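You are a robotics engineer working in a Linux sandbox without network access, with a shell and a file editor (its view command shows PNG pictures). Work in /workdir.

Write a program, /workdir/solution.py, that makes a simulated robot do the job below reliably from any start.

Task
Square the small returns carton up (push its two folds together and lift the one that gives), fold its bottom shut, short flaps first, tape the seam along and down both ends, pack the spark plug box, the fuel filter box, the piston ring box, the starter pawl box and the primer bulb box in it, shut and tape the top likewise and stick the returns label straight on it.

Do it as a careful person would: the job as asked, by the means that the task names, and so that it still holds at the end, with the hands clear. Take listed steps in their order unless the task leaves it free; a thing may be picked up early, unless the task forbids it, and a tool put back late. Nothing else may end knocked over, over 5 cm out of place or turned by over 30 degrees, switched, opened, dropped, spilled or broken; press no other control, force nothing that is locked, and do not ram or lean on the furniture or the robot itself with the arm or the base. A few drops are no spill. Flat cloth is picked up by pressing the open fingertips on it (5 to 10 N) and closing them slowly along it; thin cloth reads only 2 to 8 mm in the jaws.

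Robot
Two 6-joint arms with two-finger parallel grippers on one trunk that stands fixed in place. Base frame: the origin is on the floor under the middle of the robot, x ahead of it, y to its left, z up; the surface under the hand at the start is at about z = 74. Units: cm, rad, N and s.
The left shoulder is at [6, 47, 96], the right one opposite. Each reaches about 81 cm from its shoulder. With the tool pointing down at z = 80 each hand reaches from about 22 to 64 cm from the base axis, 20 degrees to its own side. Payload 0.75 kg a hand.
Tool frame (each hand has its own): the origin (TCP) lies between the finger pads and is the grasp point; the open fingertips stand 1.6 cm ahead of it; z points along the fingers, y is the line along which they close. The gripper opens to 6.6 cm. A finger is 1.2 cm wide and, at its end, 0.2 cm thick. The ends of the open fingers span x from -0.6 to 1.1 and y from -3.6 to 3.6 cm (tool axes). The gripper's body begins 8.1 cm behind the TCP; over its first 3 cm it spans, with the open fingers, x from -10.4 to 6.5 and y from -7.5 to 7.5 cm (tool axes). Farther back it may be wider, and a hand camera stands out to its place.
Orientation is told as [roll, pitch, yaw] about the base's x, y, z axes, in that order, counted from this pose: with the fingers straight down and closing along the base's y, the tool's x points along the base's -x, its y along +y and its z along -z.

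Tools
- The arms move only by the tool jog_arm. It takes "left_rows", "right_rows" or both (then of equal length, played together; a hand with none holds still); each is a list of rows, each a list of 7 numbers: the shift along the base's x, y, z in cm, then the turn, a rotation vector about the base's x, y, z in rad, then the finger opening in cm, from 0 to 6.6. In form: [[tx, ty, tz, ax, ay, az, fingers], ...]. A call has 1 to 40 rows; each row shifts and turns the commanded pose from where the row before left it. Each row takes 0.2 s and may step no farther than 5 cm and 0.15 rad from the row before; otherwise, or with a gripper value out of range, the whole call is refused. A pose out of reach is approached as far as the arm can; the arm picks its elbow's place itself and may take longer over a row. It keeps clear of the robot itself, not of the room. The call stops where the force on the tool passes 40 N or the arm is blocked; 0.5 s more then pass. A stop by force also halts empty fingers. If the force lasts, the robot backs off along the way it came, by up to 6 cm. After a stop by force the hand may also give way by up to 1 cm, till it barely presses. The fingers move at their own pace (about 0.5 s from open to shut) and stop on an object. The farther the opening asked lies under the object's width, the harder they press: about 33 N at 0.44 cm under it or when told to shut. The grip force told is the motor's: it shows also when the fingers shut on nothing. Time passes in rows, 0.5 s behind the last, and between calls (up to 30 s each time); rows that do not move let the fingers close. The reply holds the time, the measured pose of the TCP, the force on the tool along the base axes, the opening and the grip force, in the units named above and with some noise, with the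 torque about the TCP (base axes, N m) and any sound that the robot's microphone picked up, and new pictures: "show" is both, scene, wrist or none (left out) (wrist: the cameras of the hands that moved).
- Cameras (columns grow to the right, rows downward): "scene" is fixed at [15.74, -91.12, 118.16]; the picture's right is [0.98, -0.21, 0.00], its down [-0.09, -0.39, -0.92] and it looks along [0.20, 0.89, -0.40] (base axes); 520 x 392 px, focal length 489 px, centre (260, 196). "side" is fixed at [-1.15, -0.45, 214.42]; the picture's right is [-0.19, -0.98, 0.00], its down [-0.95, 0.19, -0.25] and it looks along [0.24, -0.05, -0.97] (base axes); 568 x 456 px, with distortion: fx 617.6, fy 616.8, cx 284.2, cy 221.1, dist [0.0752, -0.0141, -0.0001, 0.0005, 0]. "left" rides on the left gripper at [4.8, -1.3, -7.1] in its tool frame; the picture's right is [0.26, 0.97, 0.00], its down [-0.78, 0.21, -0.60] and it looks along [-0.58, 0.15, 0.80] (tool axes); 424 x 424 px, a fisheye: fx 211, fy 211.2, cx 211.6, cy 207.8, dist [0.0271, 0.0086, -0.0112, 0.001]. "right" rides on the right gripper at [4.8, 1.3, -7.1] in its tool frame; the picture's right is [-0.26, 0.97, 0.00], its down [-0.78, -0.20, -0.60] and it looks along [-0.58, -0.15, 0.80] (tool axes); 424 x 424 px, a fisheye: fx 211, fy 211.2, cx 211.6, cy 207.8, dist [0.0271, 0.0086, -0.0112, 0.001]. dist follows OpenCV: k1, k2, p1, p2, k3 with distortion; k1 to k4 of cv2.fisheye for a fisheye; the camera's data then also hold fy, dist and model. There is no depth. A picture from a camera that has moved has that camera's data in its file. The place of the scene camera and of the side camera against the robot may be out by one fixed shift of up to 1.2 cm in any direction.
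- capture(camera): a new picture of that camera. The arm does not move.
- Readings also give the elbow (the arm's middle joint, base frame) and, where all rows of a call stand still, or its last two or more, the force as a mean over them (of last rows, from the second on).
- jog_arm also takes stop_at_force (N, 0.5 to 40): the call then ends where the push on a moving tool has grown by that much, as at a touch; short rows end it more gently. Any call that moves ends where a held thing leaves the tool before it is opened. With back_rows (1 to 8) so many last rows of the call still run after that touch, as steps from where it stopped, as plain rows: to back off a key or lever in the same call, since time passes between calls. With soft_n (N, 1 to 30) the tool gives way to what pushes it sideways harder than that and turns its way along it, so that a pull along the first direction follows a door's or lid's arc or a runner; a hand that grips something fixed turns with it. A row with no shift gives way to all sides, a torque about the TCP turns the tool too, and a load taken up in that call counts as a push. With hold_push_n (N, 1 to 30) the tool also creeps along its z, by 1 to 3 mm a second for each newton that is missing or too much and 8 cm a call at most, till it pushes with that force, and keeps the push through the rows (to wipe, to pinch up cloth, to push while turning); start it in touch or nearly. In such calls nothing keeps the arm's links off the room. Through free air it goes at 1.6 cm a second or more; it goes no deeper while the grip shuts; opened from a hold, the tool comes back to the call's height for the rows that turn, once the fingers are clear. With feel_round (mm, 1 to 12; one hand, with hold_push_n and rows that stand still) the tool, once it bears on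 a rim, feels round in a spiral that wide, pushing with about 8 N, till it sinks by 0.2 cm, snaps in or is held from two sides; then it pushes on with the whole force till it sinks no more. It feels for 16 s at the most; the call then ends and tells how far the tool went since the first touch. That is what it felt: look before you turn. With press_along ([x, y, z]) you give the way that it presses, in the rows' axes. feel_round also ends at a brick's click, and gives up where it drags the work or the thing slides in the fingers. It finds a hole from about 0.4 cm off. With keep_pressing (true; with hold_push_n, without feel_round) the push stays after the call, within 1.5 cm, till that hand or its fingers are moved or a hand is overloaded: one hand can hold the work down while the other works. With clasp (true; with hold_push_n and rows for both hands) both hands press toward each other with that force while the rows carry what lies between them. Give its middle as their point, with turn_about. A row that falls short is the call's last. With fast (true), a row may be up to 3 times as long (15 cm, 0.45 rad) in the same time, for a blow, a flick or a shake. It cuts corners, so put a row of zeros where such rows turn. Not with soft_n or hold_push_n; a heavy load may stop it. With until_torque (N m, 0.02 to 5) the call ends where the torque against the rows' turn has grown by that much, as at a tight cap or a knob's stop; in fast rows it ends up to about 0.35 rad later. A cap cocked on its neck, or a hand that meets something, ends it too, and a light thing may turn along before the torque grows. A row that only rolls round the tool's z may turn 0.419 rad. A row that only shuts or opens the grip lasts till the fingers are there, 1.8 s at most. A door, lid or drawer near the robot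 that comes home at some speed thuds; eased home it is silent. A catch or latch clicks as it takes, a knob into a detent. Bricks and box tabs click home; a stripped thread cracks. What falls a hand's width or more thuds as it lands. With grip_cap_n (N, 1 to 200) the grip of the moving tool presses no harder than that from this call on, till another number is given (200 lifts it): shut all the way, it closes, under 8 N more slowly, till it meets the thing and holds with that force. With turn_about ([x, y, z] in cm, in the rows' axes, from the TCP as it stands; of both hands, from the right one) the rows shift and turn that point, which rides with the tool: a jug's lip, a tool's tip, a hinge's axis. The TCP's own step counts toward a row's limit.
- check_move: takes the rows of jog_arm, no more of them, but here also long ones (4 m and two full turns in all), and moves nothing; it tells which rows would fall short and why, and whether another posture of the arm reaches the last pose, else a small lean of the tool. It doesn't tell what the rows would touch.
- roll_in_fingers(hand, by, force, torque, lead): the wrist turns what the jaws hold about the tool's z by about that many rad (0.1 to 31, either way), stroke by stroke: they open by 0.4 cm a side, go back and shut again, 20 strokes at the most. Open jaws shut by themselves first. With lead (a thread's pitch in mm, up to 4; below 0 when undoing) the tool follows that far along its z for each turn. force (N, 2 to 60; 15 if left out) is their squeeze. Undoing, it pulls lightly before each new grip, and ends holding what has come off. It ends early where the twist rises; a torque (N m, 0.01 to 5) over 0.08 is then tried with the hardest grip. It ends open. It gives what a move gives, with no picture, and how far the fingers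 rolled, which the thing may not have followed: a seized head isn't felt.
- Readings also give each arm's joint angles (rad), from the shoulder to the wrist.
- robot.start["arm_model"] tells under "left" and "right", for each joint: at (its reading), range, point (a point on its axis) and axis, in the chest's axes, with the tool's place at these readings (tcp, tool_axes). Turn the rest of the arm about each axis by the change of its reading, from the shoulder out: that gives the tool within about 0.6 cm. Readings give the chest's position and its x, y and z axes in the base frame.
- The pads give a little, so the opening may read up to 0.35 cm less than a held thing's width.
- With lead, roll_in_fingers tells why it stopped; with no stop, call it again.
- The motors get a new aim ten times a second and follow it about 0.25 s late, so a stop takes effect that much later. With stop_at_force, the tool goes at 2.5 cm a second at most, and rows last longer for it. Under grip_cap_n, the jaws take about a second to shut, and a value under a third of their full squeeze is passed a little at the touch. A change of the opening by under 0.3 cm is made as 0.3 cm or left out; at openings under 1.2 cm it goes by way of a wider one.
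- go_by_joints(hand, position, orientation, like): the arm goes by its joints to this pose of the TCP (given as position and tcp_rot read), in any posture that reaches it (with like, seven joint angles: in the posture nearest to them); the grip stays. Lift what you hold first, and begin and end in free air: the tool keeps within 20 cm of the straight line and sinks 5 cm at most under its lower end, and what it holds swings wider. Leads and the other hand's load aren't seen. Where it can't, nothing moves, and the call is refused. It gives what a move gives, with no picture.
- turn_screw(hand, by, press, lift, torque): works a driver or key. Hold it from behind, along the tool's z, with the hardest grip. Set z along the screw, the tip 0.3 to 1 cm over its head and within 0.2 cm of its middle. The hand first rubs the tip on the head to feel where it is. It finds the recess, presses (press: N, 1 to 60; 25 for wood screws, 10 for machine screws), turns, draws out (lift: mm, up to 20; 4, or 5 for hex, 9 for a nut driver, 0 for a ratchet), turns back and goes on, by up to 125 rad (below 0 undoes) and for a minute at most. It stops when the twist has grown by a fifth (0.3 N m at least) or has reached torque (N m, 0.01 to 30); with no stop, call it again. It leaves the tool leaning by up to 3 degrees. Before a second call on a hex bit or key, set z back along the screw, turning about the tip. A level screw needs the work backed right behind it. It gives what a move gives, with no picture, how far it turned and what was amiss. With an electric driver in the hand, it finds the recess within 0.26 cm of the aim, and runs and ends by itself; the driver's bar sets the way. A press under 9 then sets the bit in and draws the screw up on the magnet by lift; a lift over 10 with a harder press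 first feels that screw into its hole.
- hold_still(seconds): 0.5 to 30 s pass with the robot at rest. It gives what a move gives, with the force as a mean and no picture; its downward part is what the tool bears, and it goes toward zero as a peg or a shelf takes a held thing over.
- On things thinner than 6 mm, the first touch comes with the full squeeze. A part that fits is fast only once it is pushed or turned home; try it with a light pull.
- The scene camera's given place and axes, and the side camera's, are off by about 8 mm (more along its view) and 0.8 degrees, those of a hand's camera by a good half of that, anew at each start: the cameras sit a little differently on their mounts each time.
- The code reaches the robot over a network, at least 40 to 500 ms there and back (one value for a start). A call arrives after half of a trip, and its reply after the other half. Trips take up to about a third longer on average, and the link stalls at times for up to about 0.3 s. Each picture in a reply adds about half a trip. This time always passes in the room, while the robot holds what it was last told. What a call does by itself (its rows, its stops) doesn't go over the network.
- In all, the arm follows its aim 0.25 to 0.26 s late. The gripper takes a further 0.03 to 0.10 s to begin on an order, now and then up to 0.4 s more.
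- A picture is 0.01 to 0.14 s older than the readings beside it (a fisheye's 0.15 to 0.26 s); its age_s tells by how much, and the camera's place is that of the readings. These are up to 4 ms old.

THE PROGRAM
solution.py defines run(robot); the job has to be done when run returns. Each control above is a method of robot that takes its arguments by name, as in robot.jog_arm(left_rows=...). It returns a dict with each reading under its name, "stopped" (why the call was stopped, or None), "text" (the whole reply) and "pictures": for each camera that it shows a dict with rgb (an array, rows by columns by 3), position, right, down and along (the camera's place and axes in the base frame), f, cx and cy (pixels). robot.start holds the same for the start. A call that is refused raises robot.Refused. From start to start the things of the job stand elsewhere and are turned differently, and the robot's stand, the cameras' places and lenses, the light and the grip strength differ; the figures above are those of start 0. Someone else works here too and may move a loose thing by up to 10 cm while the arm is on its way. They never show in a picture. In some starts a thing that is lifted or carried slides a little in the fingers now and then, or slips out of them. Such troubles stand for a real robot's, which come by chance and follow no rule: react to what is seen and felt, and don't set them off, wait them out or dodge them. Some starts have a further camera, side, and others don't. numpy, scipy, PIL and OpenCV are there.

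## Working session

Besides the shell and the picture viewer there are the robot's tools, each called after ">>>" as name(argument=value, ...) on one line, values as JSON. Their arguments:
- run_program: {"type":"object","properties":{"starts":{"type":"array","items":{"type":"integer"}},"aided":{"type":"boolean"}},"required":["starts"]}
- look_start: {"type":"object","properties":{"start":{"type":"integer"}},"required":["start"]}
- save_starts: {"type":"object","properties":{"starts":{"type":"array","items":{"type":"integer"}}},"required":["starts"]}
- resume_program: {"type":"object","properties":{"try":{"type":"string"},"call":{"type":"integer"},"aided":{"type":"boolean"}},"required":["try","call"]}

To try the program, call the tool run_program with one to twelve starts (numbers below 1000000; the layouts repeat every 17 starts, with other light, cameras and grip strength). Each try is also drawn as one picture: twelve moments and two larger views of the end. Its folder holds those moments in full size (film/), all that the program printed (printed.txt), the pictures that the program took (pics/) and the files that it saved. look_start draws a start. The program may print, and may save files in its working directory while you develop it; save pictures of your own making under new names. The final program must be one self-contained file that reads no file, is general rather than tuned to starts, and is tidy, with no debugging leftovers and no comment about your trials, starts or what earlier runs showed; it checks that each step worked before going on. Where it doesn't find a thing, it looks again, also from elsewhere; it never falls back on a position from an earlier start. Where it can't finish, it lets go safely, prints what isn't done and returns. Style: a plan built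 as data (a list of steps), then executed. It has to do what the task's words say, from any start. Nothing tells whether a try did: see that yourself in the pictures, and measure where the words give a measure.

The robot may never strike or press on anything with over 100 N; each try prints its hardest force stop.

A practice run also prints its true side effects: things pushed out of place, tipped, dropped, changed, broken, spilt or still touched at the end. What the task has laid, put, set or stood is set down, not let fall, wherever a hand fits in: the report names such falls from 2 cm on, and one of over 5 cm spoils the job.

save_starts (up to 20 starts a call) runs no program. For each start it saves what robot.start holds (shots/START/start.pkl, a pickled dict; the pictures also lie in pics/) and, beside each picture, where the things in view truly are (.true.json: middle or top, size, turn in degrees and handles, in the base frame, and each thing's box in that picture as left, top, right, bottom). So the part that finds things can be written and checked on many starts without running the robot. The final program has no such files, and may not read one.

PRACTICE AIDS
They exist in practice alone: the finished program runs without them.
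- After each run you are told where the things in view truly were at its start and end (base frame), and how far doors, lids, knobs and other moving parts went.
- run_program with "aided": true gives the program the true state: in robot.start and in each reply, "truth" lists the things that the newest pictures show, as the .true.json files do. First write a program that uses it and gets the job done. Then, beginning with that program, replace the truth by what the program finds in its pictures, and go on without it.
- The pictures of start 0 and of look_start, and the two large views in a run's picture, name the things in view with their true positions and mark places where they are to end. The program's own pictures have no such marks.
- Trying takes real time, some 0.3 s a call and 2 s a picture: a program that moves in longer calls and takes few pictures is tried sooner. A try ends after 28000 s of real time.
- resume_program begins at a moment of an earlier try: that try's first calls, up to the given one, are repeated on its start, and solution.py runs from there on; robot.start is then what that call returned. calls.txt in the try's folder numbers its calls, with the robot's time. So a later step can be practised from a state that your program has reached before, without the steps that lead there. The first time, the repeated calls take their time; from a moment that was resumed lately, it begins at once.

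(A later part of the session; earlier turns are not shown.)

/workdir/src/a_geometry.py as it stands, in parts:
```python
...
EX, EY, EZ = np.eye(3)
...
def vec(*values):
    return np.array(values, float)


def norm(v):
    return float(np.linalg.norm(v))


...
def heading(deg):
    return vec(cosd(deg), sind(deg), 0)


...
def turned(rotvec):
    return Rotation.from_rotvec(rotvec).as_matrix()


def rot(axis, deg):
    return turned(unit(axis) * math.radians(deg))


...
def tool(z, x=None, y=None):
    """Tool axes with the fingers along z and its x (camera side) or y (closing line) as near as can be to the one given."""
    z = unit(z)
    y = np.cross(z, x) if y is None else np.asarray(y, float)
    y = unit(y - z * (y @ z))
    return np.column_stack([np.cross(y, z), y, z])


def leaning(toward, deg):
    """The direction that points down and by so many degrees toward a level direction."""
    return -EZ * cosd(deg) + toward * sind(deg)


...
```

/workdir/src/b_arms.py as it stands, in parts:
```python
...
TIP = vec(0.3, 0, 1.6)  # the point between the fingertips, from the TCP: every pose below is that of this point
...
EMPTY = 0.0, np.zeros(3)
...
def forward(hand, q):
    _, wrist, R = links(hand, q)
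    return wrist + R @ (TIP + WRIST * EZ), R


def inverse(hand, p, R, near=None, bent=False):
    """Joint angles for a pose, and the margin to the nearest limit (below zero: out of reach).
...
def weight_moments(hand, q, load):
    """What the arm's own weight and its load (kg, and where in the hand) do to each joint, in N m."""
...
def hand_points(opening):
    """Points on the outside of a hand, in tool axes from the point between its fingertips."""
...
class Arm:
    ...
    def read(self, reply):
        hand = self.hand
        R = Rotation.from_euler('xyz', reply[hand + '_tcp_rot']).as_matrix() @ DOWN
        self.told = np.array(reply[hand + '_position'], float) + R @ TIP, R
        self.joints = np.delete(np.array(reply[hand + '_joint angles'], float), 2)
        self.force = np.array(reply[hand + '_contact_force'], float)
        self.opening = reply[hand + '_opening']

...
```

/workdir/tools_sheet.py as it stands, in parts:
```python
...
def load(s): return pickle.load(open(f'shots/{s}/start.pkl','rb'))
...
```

View /workdir/view/a.png

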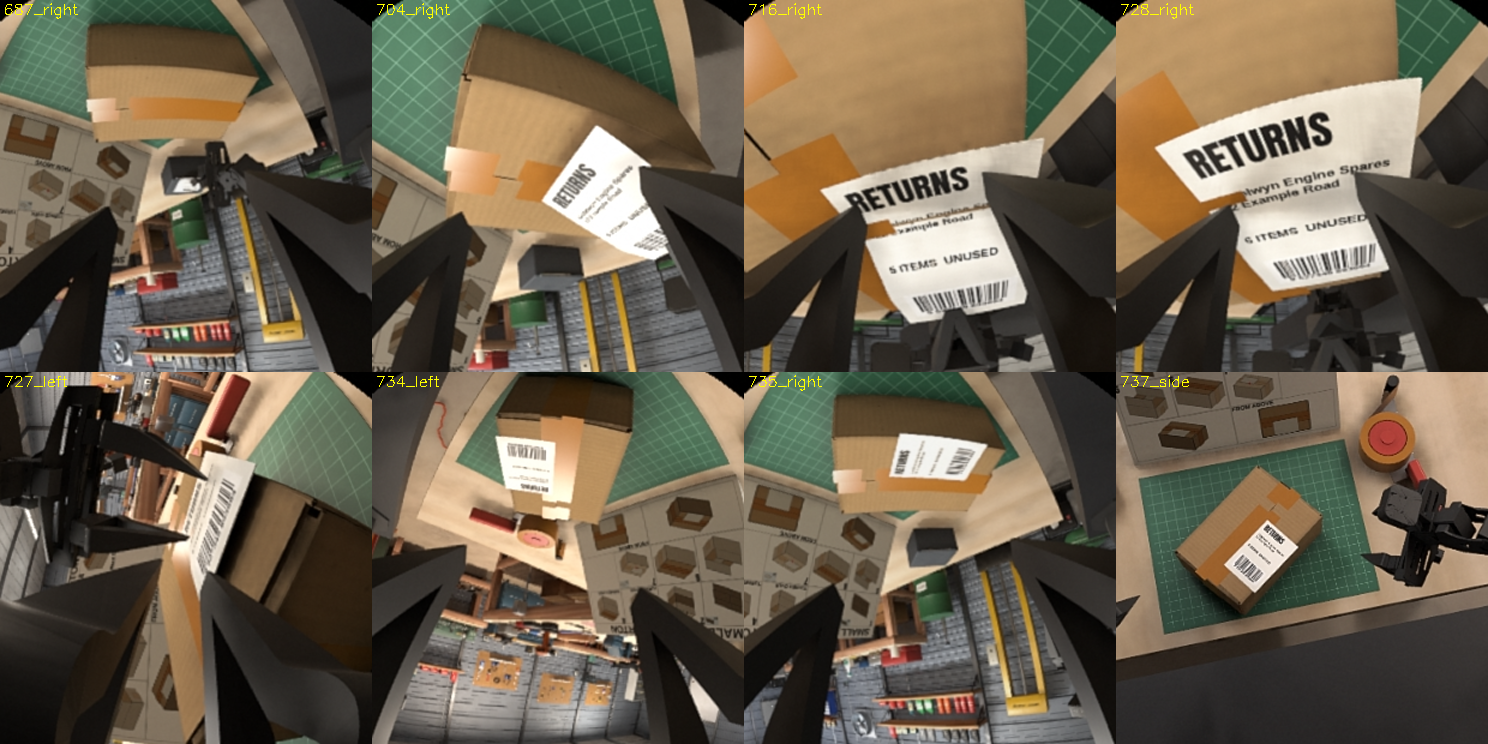

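```bash
cd /workdir; sed -n 1,107p dev/base.py | grep -n -A42 'class Cam'; cat dev/vt.py dev/matfit.py; cat t9.py; cat start0/pics/000_left.json
```

```text
37:class Cam:
38-    def __init__(self, pic):
39-        self.rgb = pic.get('rgb')
40-        self.p = np.array(pic['position'], float)
41-        R = np.column_stack([pic['right'], pic['down'], pic['along']]).astype(float)
42-        u, _, vt = np.linalg.svd(R)
43-        self.R = u @ vt
44-        self.f = vec(pic['f'], pic.get('fy', pic['f']))
45-        self.c = vec(pic['cx'], pic['cy'])
46-        self.model = pic.get('model', 'pinhole')
47-        self.dist = np.array(pic.get('dist', [0] * 5), float)
48-
49-    def project(self, P):
50-        P = np.asarray(P, float)
51-        q = (P - self.p) @ self.R
52-        x, y, z = q[..., 0], q[..., 1], q[..., 2]
53-        k = self.dist
54-        if self.model == 'fisheye':
55-            r = np.hypot(x, y) + 1e-9
56-            t = np.arctan2(r, z)
57-            t2 = t * t
58-            s = t * (1 + t2 * (k[0] + t2 * (k[1] + t2 * (k[2] + t2 * k[3])))) / r
59-            s = np.where(t < 1.4, s, 1e3)
60-            u, v = x * s, y * s
61-        else:
62-            z = np.maximum(z, 1e-3)
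63-            x, y = x / z, y / z
64-            r2 = np.minimum(x * x + y * y, 2.0)
65-            s = 1 + r2 * (k[0] + r2 * (k[1] + r2 * k[4]))
66-            u = x * s + 2 * k[2] * x * y + k[3] * (r2 + 2 * x * x)
67-            v = y * s + k[2] * (r2 + 2 * y * y) + 2 * k[3] * x * y
68-        return np.stack([u, v], -1) * self.f + self.c
69-
70-    def rays(self, px):
71-        m = (np.asarray(px, float) - self.c) / self.f
72-        k = self.dist
73-        if self.model == 'fisheye':
74-            d = np.linalg.norm(m, axis=-1) + 1e-9
75-            t = d.copy()
76-            for _ in range(8):
77-                t2 = t * t
78-                t = d / (1 + t2 * (k[0] + t2 * (k[1] + t2 * (k[2] + t2 * k[3]))))
79-            q = np.concatenate([m * (np.sin(t) / d)[..., None], np.cos(t)[..., None]], -1)
import sys,json; sys.path.insert(0,'/workdir/dev')
from base import *
def cam(path):
    j=json.load(open(path+'.json')); j['rgb']=cv2.imread(path+'.png')[...,::-1]
    return Cam(j)
def rect(c,o,u,v,w,h,s,grid=None):
    """picture of plane o+a*u+b*v, a right in 0..w, b down in 0..h"""
    a,b=np.meshgrid(np.arange(int(w*s))/s,np.arange(int(h*s))/s)
    P=np.asarray(o,float)+a[...,None]*np.asarray(u,float)+b[...,None]*np.asarray(v,float)
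    px=c.project(P).astype(np.float32)
    im=cv2.remap(np.ascontiguousarray(c.rgb[...,::-1]),px[...,0],px[...,1],cv2.INTER_CUBIC)
    if grid:
        for i in range(0,int(w)+1,grid):
            for j in range(0,int(h)+1,grid): cv2.circle(im,(int(i*s),int(j*s)),1,(255,255,0),-1)
    return im
import sys,glob,copy,time; sys.path.insert(0,'/workdir/dev')
from vt import *
from scipy.optimize import least_squares, minimize
def sample(img,px):
    px=px.astype(np.float32); sh=px.shape[:-1]; px=px.reshape(-1,1,2)
    out=[cv2.remap(img,px[i:i+30000,:,0],px[i:i+30000,:,1],cv2.INTER_LINEAR,borderValue=0) for i in range(0,len(px),30000)]
    return np.concatenate(out).reshape(sh+img.shape[2:])
def moved(c,x):
    d=copy.copy(c); d.R=Rot.from_rotvec(x[:3]).as_matrix()@c.R; d.p=c.p+x[3:6]; return d
def classes(c):
    im=cv2.GaussianBlur(c.rgb.astype(np.float32),(0,0),0.8)
    r,g,b=im[...,0],im[...,1],im[...,2]
    gr=(g-r)/(g+r+10)
    green=((gr>0.07)&(g>40)&(g>b*0.95)).astype(np.float32)
    warm=((gr<-0.02)&(r>90)).astype(np.float32)
    return green,warm,gr
def coarse(c,mat,covered):
    green,warm,gr=classes(c)
    X,Y=np.meshgrid(np.arange(-19.25,20,1.5),np.arange(-24.75,25,1.5))
    P=np.stack([X.ravel()+mat[0],Y.ravel()+mat[1],np.full(X.size,74.2)],1)
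    ins=(abs(X.ravel())<16)&(abs(Y.ravel())<21)&~covered(P)
    sgn=np.where(ins,1.0,-1.0)
    x=np.zeros(6); sc=vec(.07,.07,.07,1,1,1)
    for s in (10,5,2.5,1.2):
        I=cv2.GaussianBlur(green-warm*0.5,(0,0),s)
        f=lambda u: -np.sum(sgn*sample(I,moved(c,u*sc).project(P)))+3*u@u
        u=minimize(f,x/sc,method='Powell',options=dict(xtol=0.02,ftol=1e-3)).x; x=u*sc
    return x
def mat_marks(mat):
    P,T,K=[],[],[]
    for ax,(h,w) in enumerate(((16,21),(21,16))):
        for o in np.arange(-h,h+.1,2.0)+0:
            for t in np.arange(-w+2,w-1.9,2.0)+ (1 if True else 0):
                if t>w-2: continue
                p=np.zeros(3); p[ax]=o; p[1-ax]=t; n=np.zeros(3); n[ax]=1
                P.append(p+vec(*mat,74.2)); T.append(n*(np.sign(o) or 1)); K.append(abs(o)>h-.1)
    return np.array(P),np.array(T),np.array(K)
def fine(c,x,mat,covered,dbg=False):
    green,warm,gr=classes(c); lum=c.rgb.astype(np.float32)[...,:2].mean(2)
    P,N,K=mat_marks(mat); A=np.cross(EZ,N)
    gin=cv2.erode(cv2.morphologyEx(green,cv2.MORPH_CLOSE,np.ones((3,3))),np.ones((3,3)))
    for it,reach in enumerate((1.5,0.9,0.6,0.5)):
        d=moved(c,x); s=np.linspace(-reach,reach,21)
        G=P[:,None,None]+s[None,:,None,None]*N[:,None,None]+vec(-.45,-.15,.15,.45)[None,None,:,None]*A[:,None,None]
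        px=d.project(G)
        L=sample(lum,px).mean(2); Gr=sample(gr,px).mean(2); ok=sample(gin,px).min((1,2))>0.9
        W=sample(warm,px).mean(2); Gm=sample(green,px).mean(2)
        ridge=L-L.mean(1,keepdims=True); step=-np.gradient(Gr,axis=1)
        step=np.gradient(L,axis=1)
        resp=np.where(K[:,None],step,ridge)
        j=resp[:,1:-1].argmax(1)+1; i=np.arange(len(P))
        a,b,e=resp[i,j-1],resp[i,j],resp[i,j+1]
        off=s[j]+(s[1]-s[0])*np.clip(0.5*(a-e)/(a-2*b+e-1e-9),-1,1)
        good=np.where(K,(Gm[:,0]>.8)&(W[:,-1]>.8)&~covered(P+N*1.5)&~covered(P-N*1.5),ok&(b>3)&(it>0))
        Q=P+off[:,None]*N; q=d.project(Q); t=d.project(Q+0.1*A)-q; n=np.stack([-t[:,1],t[:,0]],1); n/=np.linalg.norm(n,axis=1,keepdims=True)+1e-9
        g=good
        res=lambda x: np.r_[np.sum((moved(c,x).project(P[g])-q[g])*n[g],1)/0.4,x/vec(.1,.1,.1,1.5,1.5,1.5)]
        r=least_squares(res,x,loss='soft_l1',x_scale=vec(.01,.01,.01,.3,.3,.3)); x=r.x
    C=np.linalg.inv(r.jac.T@r.jac)
    return x,(g&K).sum(),(g&~K).sum(),np.median(abs(r.fun[:-6]))*0.4,np.sqrt(np.diag(C)),C
if __name__=='__main__':
    mat=vec(41.3,0.6)
    def covered(P):
        q=P-vec(44.33,-4.3,0); a=q@hdir(-5.7); n=q@hdir(84.3)
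        return (abs(a)<12.7)&(abs(n)<18.7)
    fs=[f[:-4] for f in sorted(glob.glob('runs/008_start0/pics/0[123]*_*.png')) if f.split('/')[-1][:3]>='013']
    ims=[];out={}
    for f in fs:
        c=cam(f); t=time.time()
        x=coarse(c,mat,covered); x,ne,ng,med,sd,C=fine(c,x,mat,covered)
        out[f]=(x,C,ne,ng,med)
        print(f[-9:],np.degrees(x[:3]).round(1),x[3:].round(1),ne,ng,'%.2f'%med,np.degrees(sd[:3]).round(1),sd[3:].round(1),'%.1f'%(time.time()-t))
        im=rect(moved(c,x),vec(62,32,74.2),-EY,-EX,62,46,5)
        cv2.rectangle(im,(int((32-mat[1]-21)*5),int((62-mat[0]-16)*5)),(int((32-mat[1]+21)*5),int((62-mat[0]+16)*5)),(0,0,255),1)
        cv2.putText(im,f.split('/')[-1],(3,14),0,0.5,(0,255,255),1); ims.append(im)
    ims+= [ims[0]*0]*2
    cv2.imwrite('view/a.png',np.vstack([np.hstack(ims[i:i+6]) for i in range(0,30,6)]))
    import pickle; pickle.dump(out,open('view/fit8.pkl','wb'))
import sys,re,pickle; sys.path.insert(0,'dev')
from vt import *
exec(open('dev/motion0.py').read())
from scipy.optimize import least_squares
np.set_printoptions(linewidth=200,suppress=True)
out=pickle.load(open('view/fit8.pkl','rb'))
Q=[eval(l[2:]) for l in open('runs/008_start0/printed.txt') if l.startswith('Q ')]
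D=[]
for hi,h in enumerate(HANDS):
    fs=[f for f in out if f.endswith(h)]
    D+=[(hi,np.array(Q[i][hi]),cam(f),*out[f]) for i,f in enumerate(fs) if out[f][4]<0.3]
def model(hi,q,c,X):
    h=HANDS[hi]; x=X[12*hi:]
    p,R=fk(h,q); p2,R2=fk(h,q+np.radians(x[:6]))
    cp=p2+R2@(R.T@(c.p-p)+x[9:12]); cR=R2@Rot.from_rotvec(np.radians(x[6:9])).as_matrix()@R.T
    return np.r_[rotvec(cR),cp-c.p+X[24:27]]
for zs in (1e-3,1):
    pr=np.array(([1.5,.7,.7,4,4,4]+[.4]*3+[.4]*3)*2+[3,3,zs])
    def res(x):
        r=[]
        for hi,q,c,m,C,*_ in D:
            L=np.linalg.cholesky(np.linalg.inv(C*0.3+np.diag(vec(.001,.001,.001,.03,.03,.03)**2)))
            r+=list(L.T@(model(hi,q,c,x)-m))
        return np.r_[r,x/pr]
    r=least_squares(res,np.zeros(27),loss='soft_l1'); x=r.x; sd=np.sqrt(np.diag(np.linalg.inv(r.jac.T@r.jac)))
    print(r.cost); print(x[:12].round(2),x[12:24].round(2),x[24:].round(2),sep='\n'); print(sd.round(2))
    if zs<1: X=x
ims=[]
import copy
for k in (0,4,8,14,15,19):
    hi,q,c,*_=D[k]; m=model(hi,q,c,X); m[3:]-=X[24:]
    d=copy.copy(c); d.R=Rot.from_rotvec(m[:3]).as_matrix()@c.R; d.p=c.p+m[3:]
    im=rect(d,vec(60,22,75.4),-EY,-EX,50,34,12)
    a,n=hdir(-5.7),hdir(84.3); C=vec(44.33,-4.3,0)
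    def px(u,v): P=C+u*a+v*n; return int((22-P[1])*12),int((60-P[0])*12)
    for u,v in ((12.55,3.5),(-12.55,3.5),(5.05,3.5),(-5.05,3.5),(12.55,-18.5),(-12.55,-18.5),(12.2,18.5),(-12.2,18.5),(5.05,-18.5),(-5.05,-18.5)): cv2.circle(im,px(u,v),2,(0,0,255),-1)
    ims.append(im)
cv2.imwrite('view/a.png',np.vstack([np.hstack(ims[i:i+3]) for i in (0,3)]))
{"position": [31.42, 19.62, 111.39], "right": [-0.2543, 0.9671, 0.0086], "down": [0.7806, 0.2001, 0.5921], "along": [0.5709, 0.1573, -0.8058], "f": 211.0, "cx": 211.6, "cy": 207.8, "fy": 211.2, "dist": [0.0271, 0.0086, -0.0112, 0.001], "model": "fisheye", "age_s": 0.205}
```

```bash
cd /workdir && python - <<'E'
import cv2,numpy as np,pickle
ims=[]
for s in range(16):
    d=pickle.load(open(f'shots/{s}/start.pkl','rb'))
    P=d['pictures']
    im=P['left' if s%2 else 'right']['rgb'][...,::-1]
    ims.append(cv2.resize(im,(370,370),interpolation=cv2.INTER_AREA))
    print(s,list(P),np.round(d['left_position']),np.round(d['right_position']),[round(P['left'][k],1) for k in('f','fy','cx','cy')],P['left']['dist'], P['left']['rgb'].shape)
cv2.imwrite('view/a.png',np.vstack([np.hstack(ims[i*4:i*4+4]) for i in range(4)]))
print({k:(v if k!='rgb' else None) for k,v in P['left'].items()})
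E
```

```text
0 ['scene', 'right', 'left', 'side'] [ 36.  21. 104.] [ 28.  -9. 108.] [211.0, 211.2, 211.6, 207.8] [ 0.0271  0.0086 -0.0112  0.001 ] (424, 424, 3)
1 ['scene', 'right', 'left', 'side'] [39. 23. 98.] [34. -9. 98.] [211.0, 211.2, 211.6, 207.8] [ 0.0271  0.0086 -0.0112  0.001 ] (424, 424, 3)
2 ['scene', 'right', 'left', 'side'] [ 31.  17. 106.] [34. -9. 98.] [211.0, 211.2, 211.6, 207.8] [ 0.0271  0.0086 -0.0112  0.001 ] (424, 424, 3)
3 ['scene', 'right', 'left', 'side'] [42. 34. 98.] [ 28.  -9. 107.] [211.0, 211.2, 211.6, 207.8] [ 0.0271  0.0086 -0.0112  0.001 ] (424, 424, 3)
4 ['scene', 'right', 'left', 'side'] [ 40.  23. 103.] [ 29.  -4. 108.] [211.0, 211.2, 211.6, 207.8] [ 0.0271  0.0086 -0.0112  0.001 ] (424, 424, 3)
5 ['scene', 'right', 'left', 'side'] [ 37.  20. 103.] [ 27. -11. 106.] [211.0, 211.2, 211.6, 207.8] [ 0.0271  0.0086 -0.0112  0.001 ] (424, 424, 3)
6 ['scene', 'right', 'left', 'side'] [40. 23. 97.] [ 34.  -8. 100.] [211.0, 211.2, 211.6, 207.8] [ 0.0271  0.0086 -0.0112  0.001 ] (424, 424, 3)
7 ['scene', 'right', 'left', 'side'] [ 32.  15. 107.] [ 34. -10.  98.] [211.0, 211.2, 211.6, 207.8] [ 0.0271  0.0086 -0.0112  0.001 ] (424, 424, 3)
8 ['scene', 'right', 'left', 'side'] [ 37.  27. 107.] [ 35.  -7. 101.] [211.0, 211.2, 211.6, 207.8] [ 0.0271  0.0086 -0.0112  0.001 ] (424, 424, 3)
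9 ['scene', 'right', 'left', 'side'] [38. 17. 97.] [34. -8. 98.] [211.0, 211.2, 211.6, 207.8] [ 0.0271  0.0086 -0.0112  0.001 ] (424, 424, 3)
10 ['scene', 'right', 'left', 'side'] [ 38.  26. 102.] [28. -7. 95.] [211.0, 211.2, 211.6, 207.8] [ 0.0271  0.0086 -0.0112  0.001 ] (424, 424, 3)
11 ['scene', 'right', 'left', 'side'] [ 32.  14. 106.] [ 28.  -9. 106.] [211.0, 211.2, 211.6, 207.8] [ 0.0271  0.0086 -0.0112  0.001 ] (424, 424, 3)
12 ['scene', 'right', 'left', 'side'] [ 37.  19. 101.] [ 34.  -9. 100.] [211.0, 211.2, 211.6, 207.8] [ 0.0271  0.0086 -0.0112  0.001 ] (424, 424, 3)
13 ['scene', 'right', 'left', 'side'] [ 32.  14. 102.] [ 33. -12. 103.] [211.0, 211.2, 211.6, 207.8] [ 0.0271  0.0086 -0.0112  0.001 ] (424, 424, 3)
14 ['scene', 'right', 'left', 'side'] [ 43.  30. 102.] [ 35.  -7. 102.] [211.0, 211.2, 211.6, 207.8] [ 0.0271  0.0086 -0.0112  0.001 ] (424, 424, 3)
15 ['scene', 'right', 'left', 'side'] [ 36.  22. 102.] [ 28.  -7. 106.] [211.0, 211.2, 211.6, 207.8] [ 0.0271  0.0086 -0.0112  0.001 ] (424, 424, 3)
{'position': array([ 30.86,  20.84, 108.81]), 'right': array([-0.2561,  0.9666,  0.007 ]), 'down': array([0.7797, 0.2023, 0.5925]), 'along': array([ 0.5713,  0.1573, -0.8056]), 'f': 211.0, 'cx': 211.6, 'cy': 207.8, 'fy': 211.2, 'dist': array([ 0.0271,  0.0086, -0.0112,  0.001 ]), 'model': 'fisheye', 'age_s': 0.175, 'rgb': None}
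```

View /workdir/view/a.png

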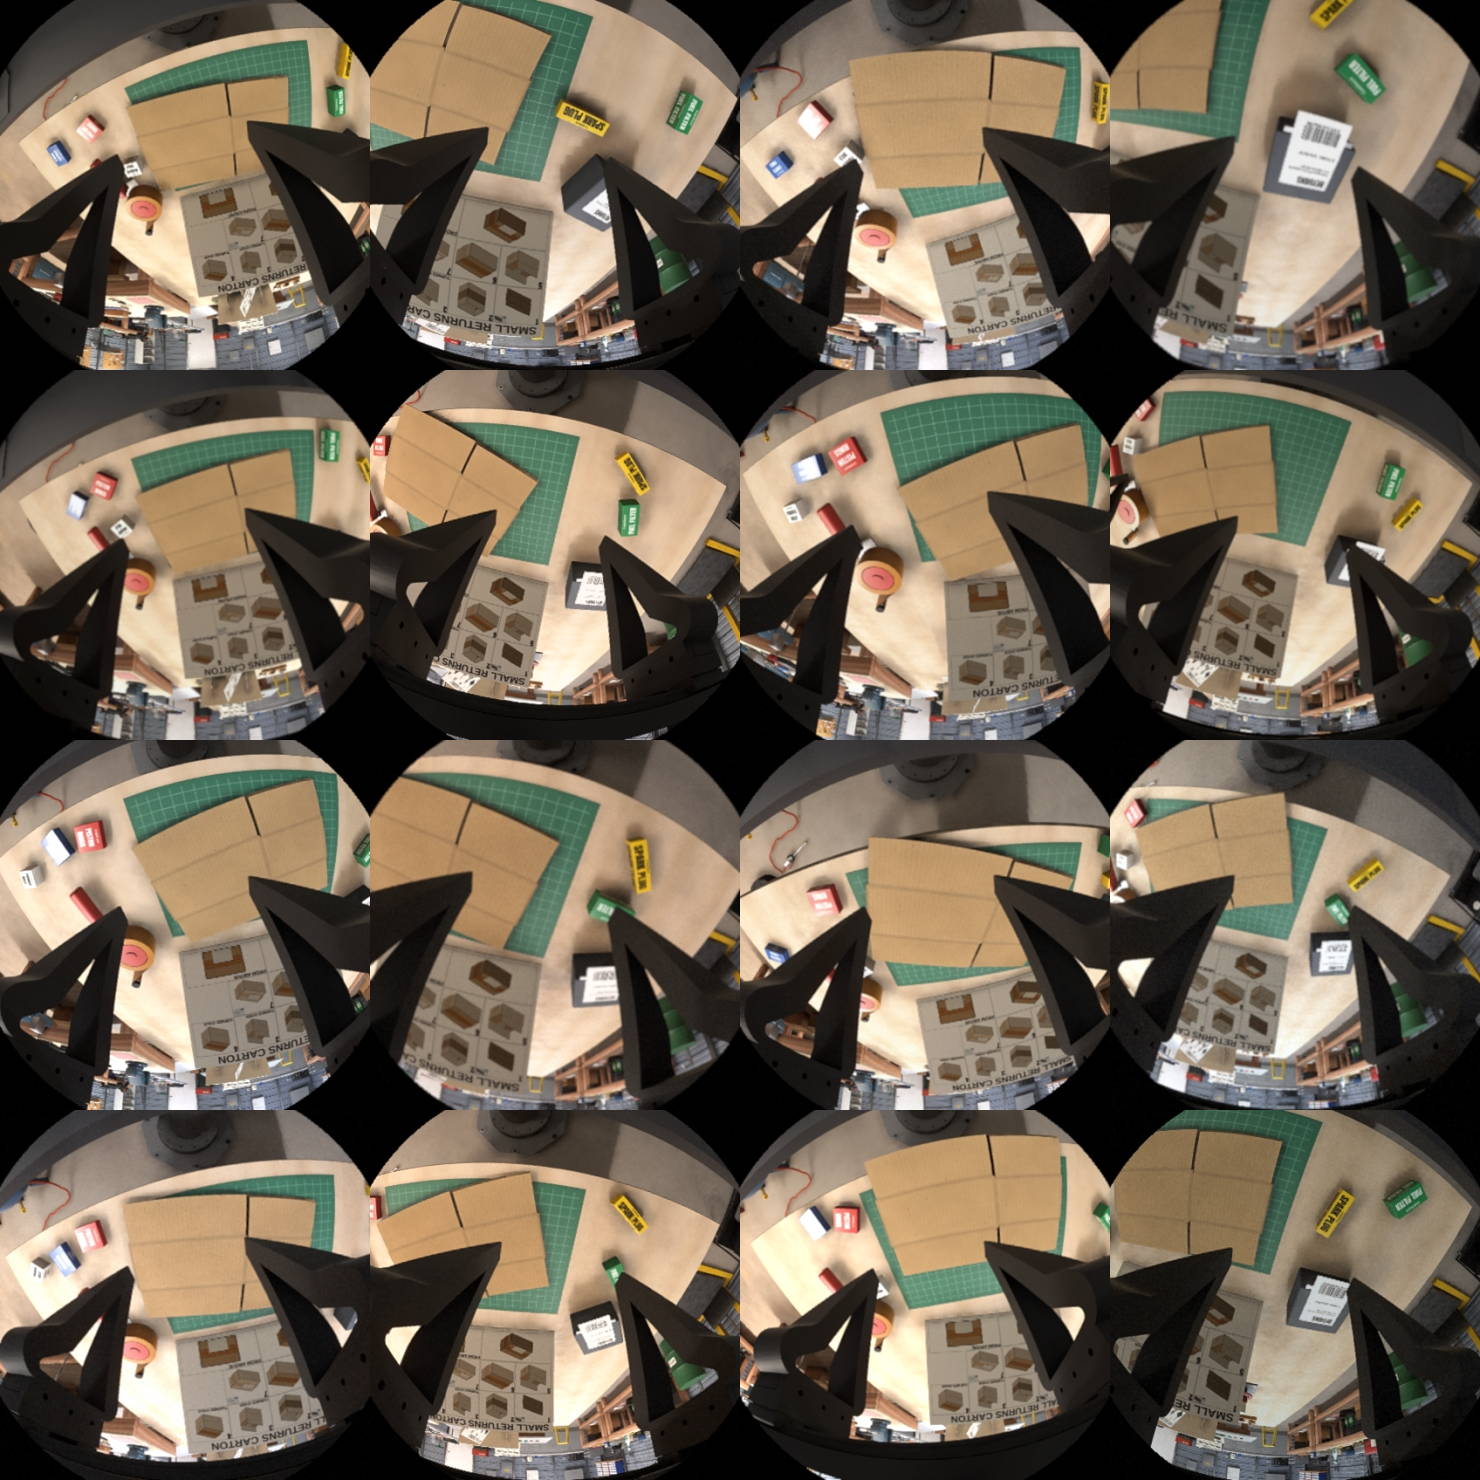

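```bash
cd /workdir && cat > t27.py <<'E'
exec(open('src/a_geometry.py').read()+open('src/b_arms.py').read())
np.set_printoptions(precision=2,suppress=True,linewidth=200)
import itertools
h='right'; T=vec(42,0,74.2)
CAM=vec(4.8,1.3,-7.1)-TIP; CR=np.column_stack([(-0.26,0.97,0),(-0.78,-0.2,-0.6),(-0.58,-0.15,0.8)])
X,Y=np.meshgrid(np.arange(-16,16.1,2),np.arange(-21,21.1,2)); ring=(abs(X)>11)|(abs(Y)>16)
G=np.stack([X[ring]+42,Y[ring]+2,np.full(ring.sum(),74.2)],1)
def pose(hd,lean,spin,dist):
    z=leaning(heading(hd),lean); return T-dist*z, rot(z,spin)@tool(z,x=-EZ-0.01*heading(hd))
def dirs(q,x):
    p,R=forward(h,q+x[:6]); cp=p+R@(CAM+x[9:12]); cR=R@turned(x[6:9])@CR
    d=(G+vec(x[12],x[13],0)-cp)@cR; return d/np.linalg.norm(d,axis=1,keepdims=True)
def info(q):
    d0=dirs(q,np.zeros(14)); ok=(d0[:,2]>0.4)&((d0[:,1]<-0.15)|(abs(d0[:,0])<0.25))
    if ok.sum()<70: return None
    J=np.stack([(dirs(q,np.eye(14)[j]*1e-5)-d0)[ok].ravel()/1e-5 for j in range(14)],1)/0.004
    N=np.c_[J[:,6:12]]*vec(.002,.002,.002,.08,.08,.08)
    I=J.T@J-J.T@N@np.linalg.inv(N.T@N+np.eye(6))@N.T@J
    return I
C=[]
for hd,lean,spin,dist,bent in itertools.product(range(20,141,15),(10,25,40,55),range(-180,180,30),(26,34),(False,True)):
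    p,R=pose(hd,lean,spin,dist); q,m=inverse(h,p,R,bent=bent)
    if m<0.2 or abs(q[4])<0.35 or weight_moments(h,q,EMPTY)[1]>10.5: continue
    pts=p+hand_points(6.6)@R.T
    if pts[:,2].min()<89 or pts[:,1].max()>-3 or pts[:,0].max()>56: continue
    I=info(q)
    if I is not None: C.append(((hd,lean,spin,dist,bent),q,I))
print(len(C))
W=[(vec(40,-18,75),tool(leaning(EY,35),x=-EY),False),(vec(40,-9,82),tool(leaning(EY,55),x=-EZ),False),(vec(32,-35,75),tool(leaning(EX,24),x=-EX),False),(vec(42,2,78),tool(leaning(heading(32),24),x=-heading(32)),False),
   (vec(40,-8,86),tool(EY,x=-EX),False),(vec(48,-32,75),tool(-EZ,x=heading(10)),True),(vec(47,-6,106),tool(heading(32),x=-EZ),True),(vec(34,-4,87),tool(leaning(heading(58),80),x=heading(148)),True)]
Js=[]
for p,R,b in W:
    q,m=inverse(h,p,R,bent=b); p0=forward(h,q)[0]
    Js.append(np.c_[np.stack([(forward(h,q+np.eye(6)[j]*1e-5)[0]-p0)/1e-5 for j in range(6)],1),np.zeros((3,6)),-np.eye(3)[:,:2]])
P=np.diag(1/np.r_[np.radians([1.5,.5,.7,4,4,4,.4,.4,.4]),.5,.5,.5,5,5]**2)
def err(I):
    S=np.linalg.inv(I); return np.array([np.sqrt(np.trace(J@S@J.T)) for J in Js])
for n in (5,6,8):
    sel=[]
    for it in range(n*3):
        if len(sel)==n: sel.pop(0)
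        I=P+sum(C[i][2] for i in sel)
        sel.append(min((i for i in range(len(C)) if i not in sel),key=lambda i:(err(I+C[i][2])**2).sum()))
    I=P+sum(C[i][2] for i in sel); print(n,err(I),np.degrees(np.sqrt(np.diag(np.linalg.inv(I)))[:9]),np.sqrt(np.diag(np.linalg.inv(I)))[9:])
    for i in sorted(sel,key=lambda i:(C[i][0][4],C[i][1][5])): print('  ',C[i][0],C[i][1])
E
time python t27.py
```

```text
441
5 [0.09 0.09 0.09 0.1  0.1  0.1  0.1  0.09] [0.07 0.1  0.11 0.06 0.05 0.4  0.06 0.06 0.4 ] [0.05 0.06 0.07 0.07 0.08]
   (95, 55, -30, 34, False) [ 0.04  0.31  1.85  1.02  1.28 -2.61]
   (110, 25, 30, 26, False) [ 0.58  0.58  1.    0.43  1.46 -0.84]
   (20, 55, 0, 34, False) [ 1.78  0.1   2.16 -1.14  1.1   2.11]
   (95, 55, -150, 34, True) [ 0.04  0.31  1.85 -2.12 -1.28 -1.57]
   (20, 55, 150, 34, True) [ 1.79  0.1   2.17  2.   -1.1   1.6 ]
6 [0.08 0.08 0.08 0.09 0.09 0.09 0.09 0.08] [0.07 0.09 0.1  0.05 0.05 0.4  0.06 0.06 0.4 ] [0.04 0.05 0.06 0.06 0.07]
   (95, 55, 30, 34, False) [ 0.04  0.32  1.83  1.02  1.28 -1.56]
   (110, 25, 30, 26, False) [ 0.58  0.58  1.    0.43  1.46 -0.84]
   (20, 55, -30, 34, False) [ 1.78  0.1   2.15 -1.14  1.1   1.58]
   (110, 25, -120, 26, False) [0.58 0.56 1.04 0.43 1.44 2.81]
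   (95, 55, -150, 34, True) [ 0.04  0.31  1.85 -2.12 -1.28 -1.57]
   (20, 55, 120, 34, True) [ 1.79  0.1   2.17  2.   -1.1   1.08]
8 [0.07 0.07 0.07 0.08 0.07 0.08 0.08 0.07] [0.06 0.08 0.09 0.04 0.04 0.4  0.05 0.05 0.4 ] [0.04 0.05 0.05 0.05 0.06]
   (95, 55, 30, 34, False) [ 0.04  0.32  1.83  1.02  1.28 -1.56]
   (20, 55, -120, 34, False) [ 1.79  0.11  2.15 -1.14  1.1   0.02]
   (95, 55, 150, 34, False) [0.04 0.32 1.84 1.02 1.28 0.52]
   (20, 55, 0, 34, False) [ 1.78  0.1   2.16 -1.14  1.1   2.11]
   (110, 25, -120, 26, False) [0.58 0.56 1.04 0.43 1.44 2.81]
   (95, 55, -120, 34, True) [ 0.04  0.31  1.85 -2.12 -1.28 -1.05]
   (20, 55, 90, 34, True) [ 1.78  0.09  2.17  2.   -1.1   0.55]
   (110, 25, 30, 26, True) [ 0.58  0.58  1.   -2.72 -1.46  2.3 ]
real	0m2.145s
user	0m2.193s
sys	0m0.072s
```

```bash
cd /workdir && ls && wc -l src/* dev/*
```

```text
__pycache__
dev
dry.sh
mk.sh
mock.py
mont.py
pics
runs
shots
solution.py
src
start0
state
t1.py
t10.py
t11.py
t12.py
t13.py
t14.py
t15.py
t16.py
t17.py
t18.py
t2.py
t20.py
t21.py
t22.py
t23.py
t24.py
t25.py
t26.py
t27.py
t3.py
t4.py
t5.py
t6.py
t7.py
t8.py
t9.py
tools_sheet.py
view
zoom.py
   103 src/a_geometry.py
   360 src/b_arms.py
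    85 src/c_carton.py
   505 src/e_steps.py
    37 src/f_plan.py
   165 dev/aid.py
   107 dev/base.py
    29 dev/e1.py
    29 dev/e2.py
    32 dev/e3.py
    42 dev/e4.py
    14 dev/e5.py
    22 dev/e6.py
   513 dev/e_steps_nearwall.py
    46 dev/g1.py
    87 dev/g2.py
   146 dev/m1.py
    24 dev/m2.py
    78 dev/matfit.py
   185 dev/motion0.py
    38 dev/truth_eyes.py
    50 dev/util.py
    15 dev/vt.py
    18 dev/x1.py
     8 dev/x2.py
    64 dev/x3.py
  2802 total
```

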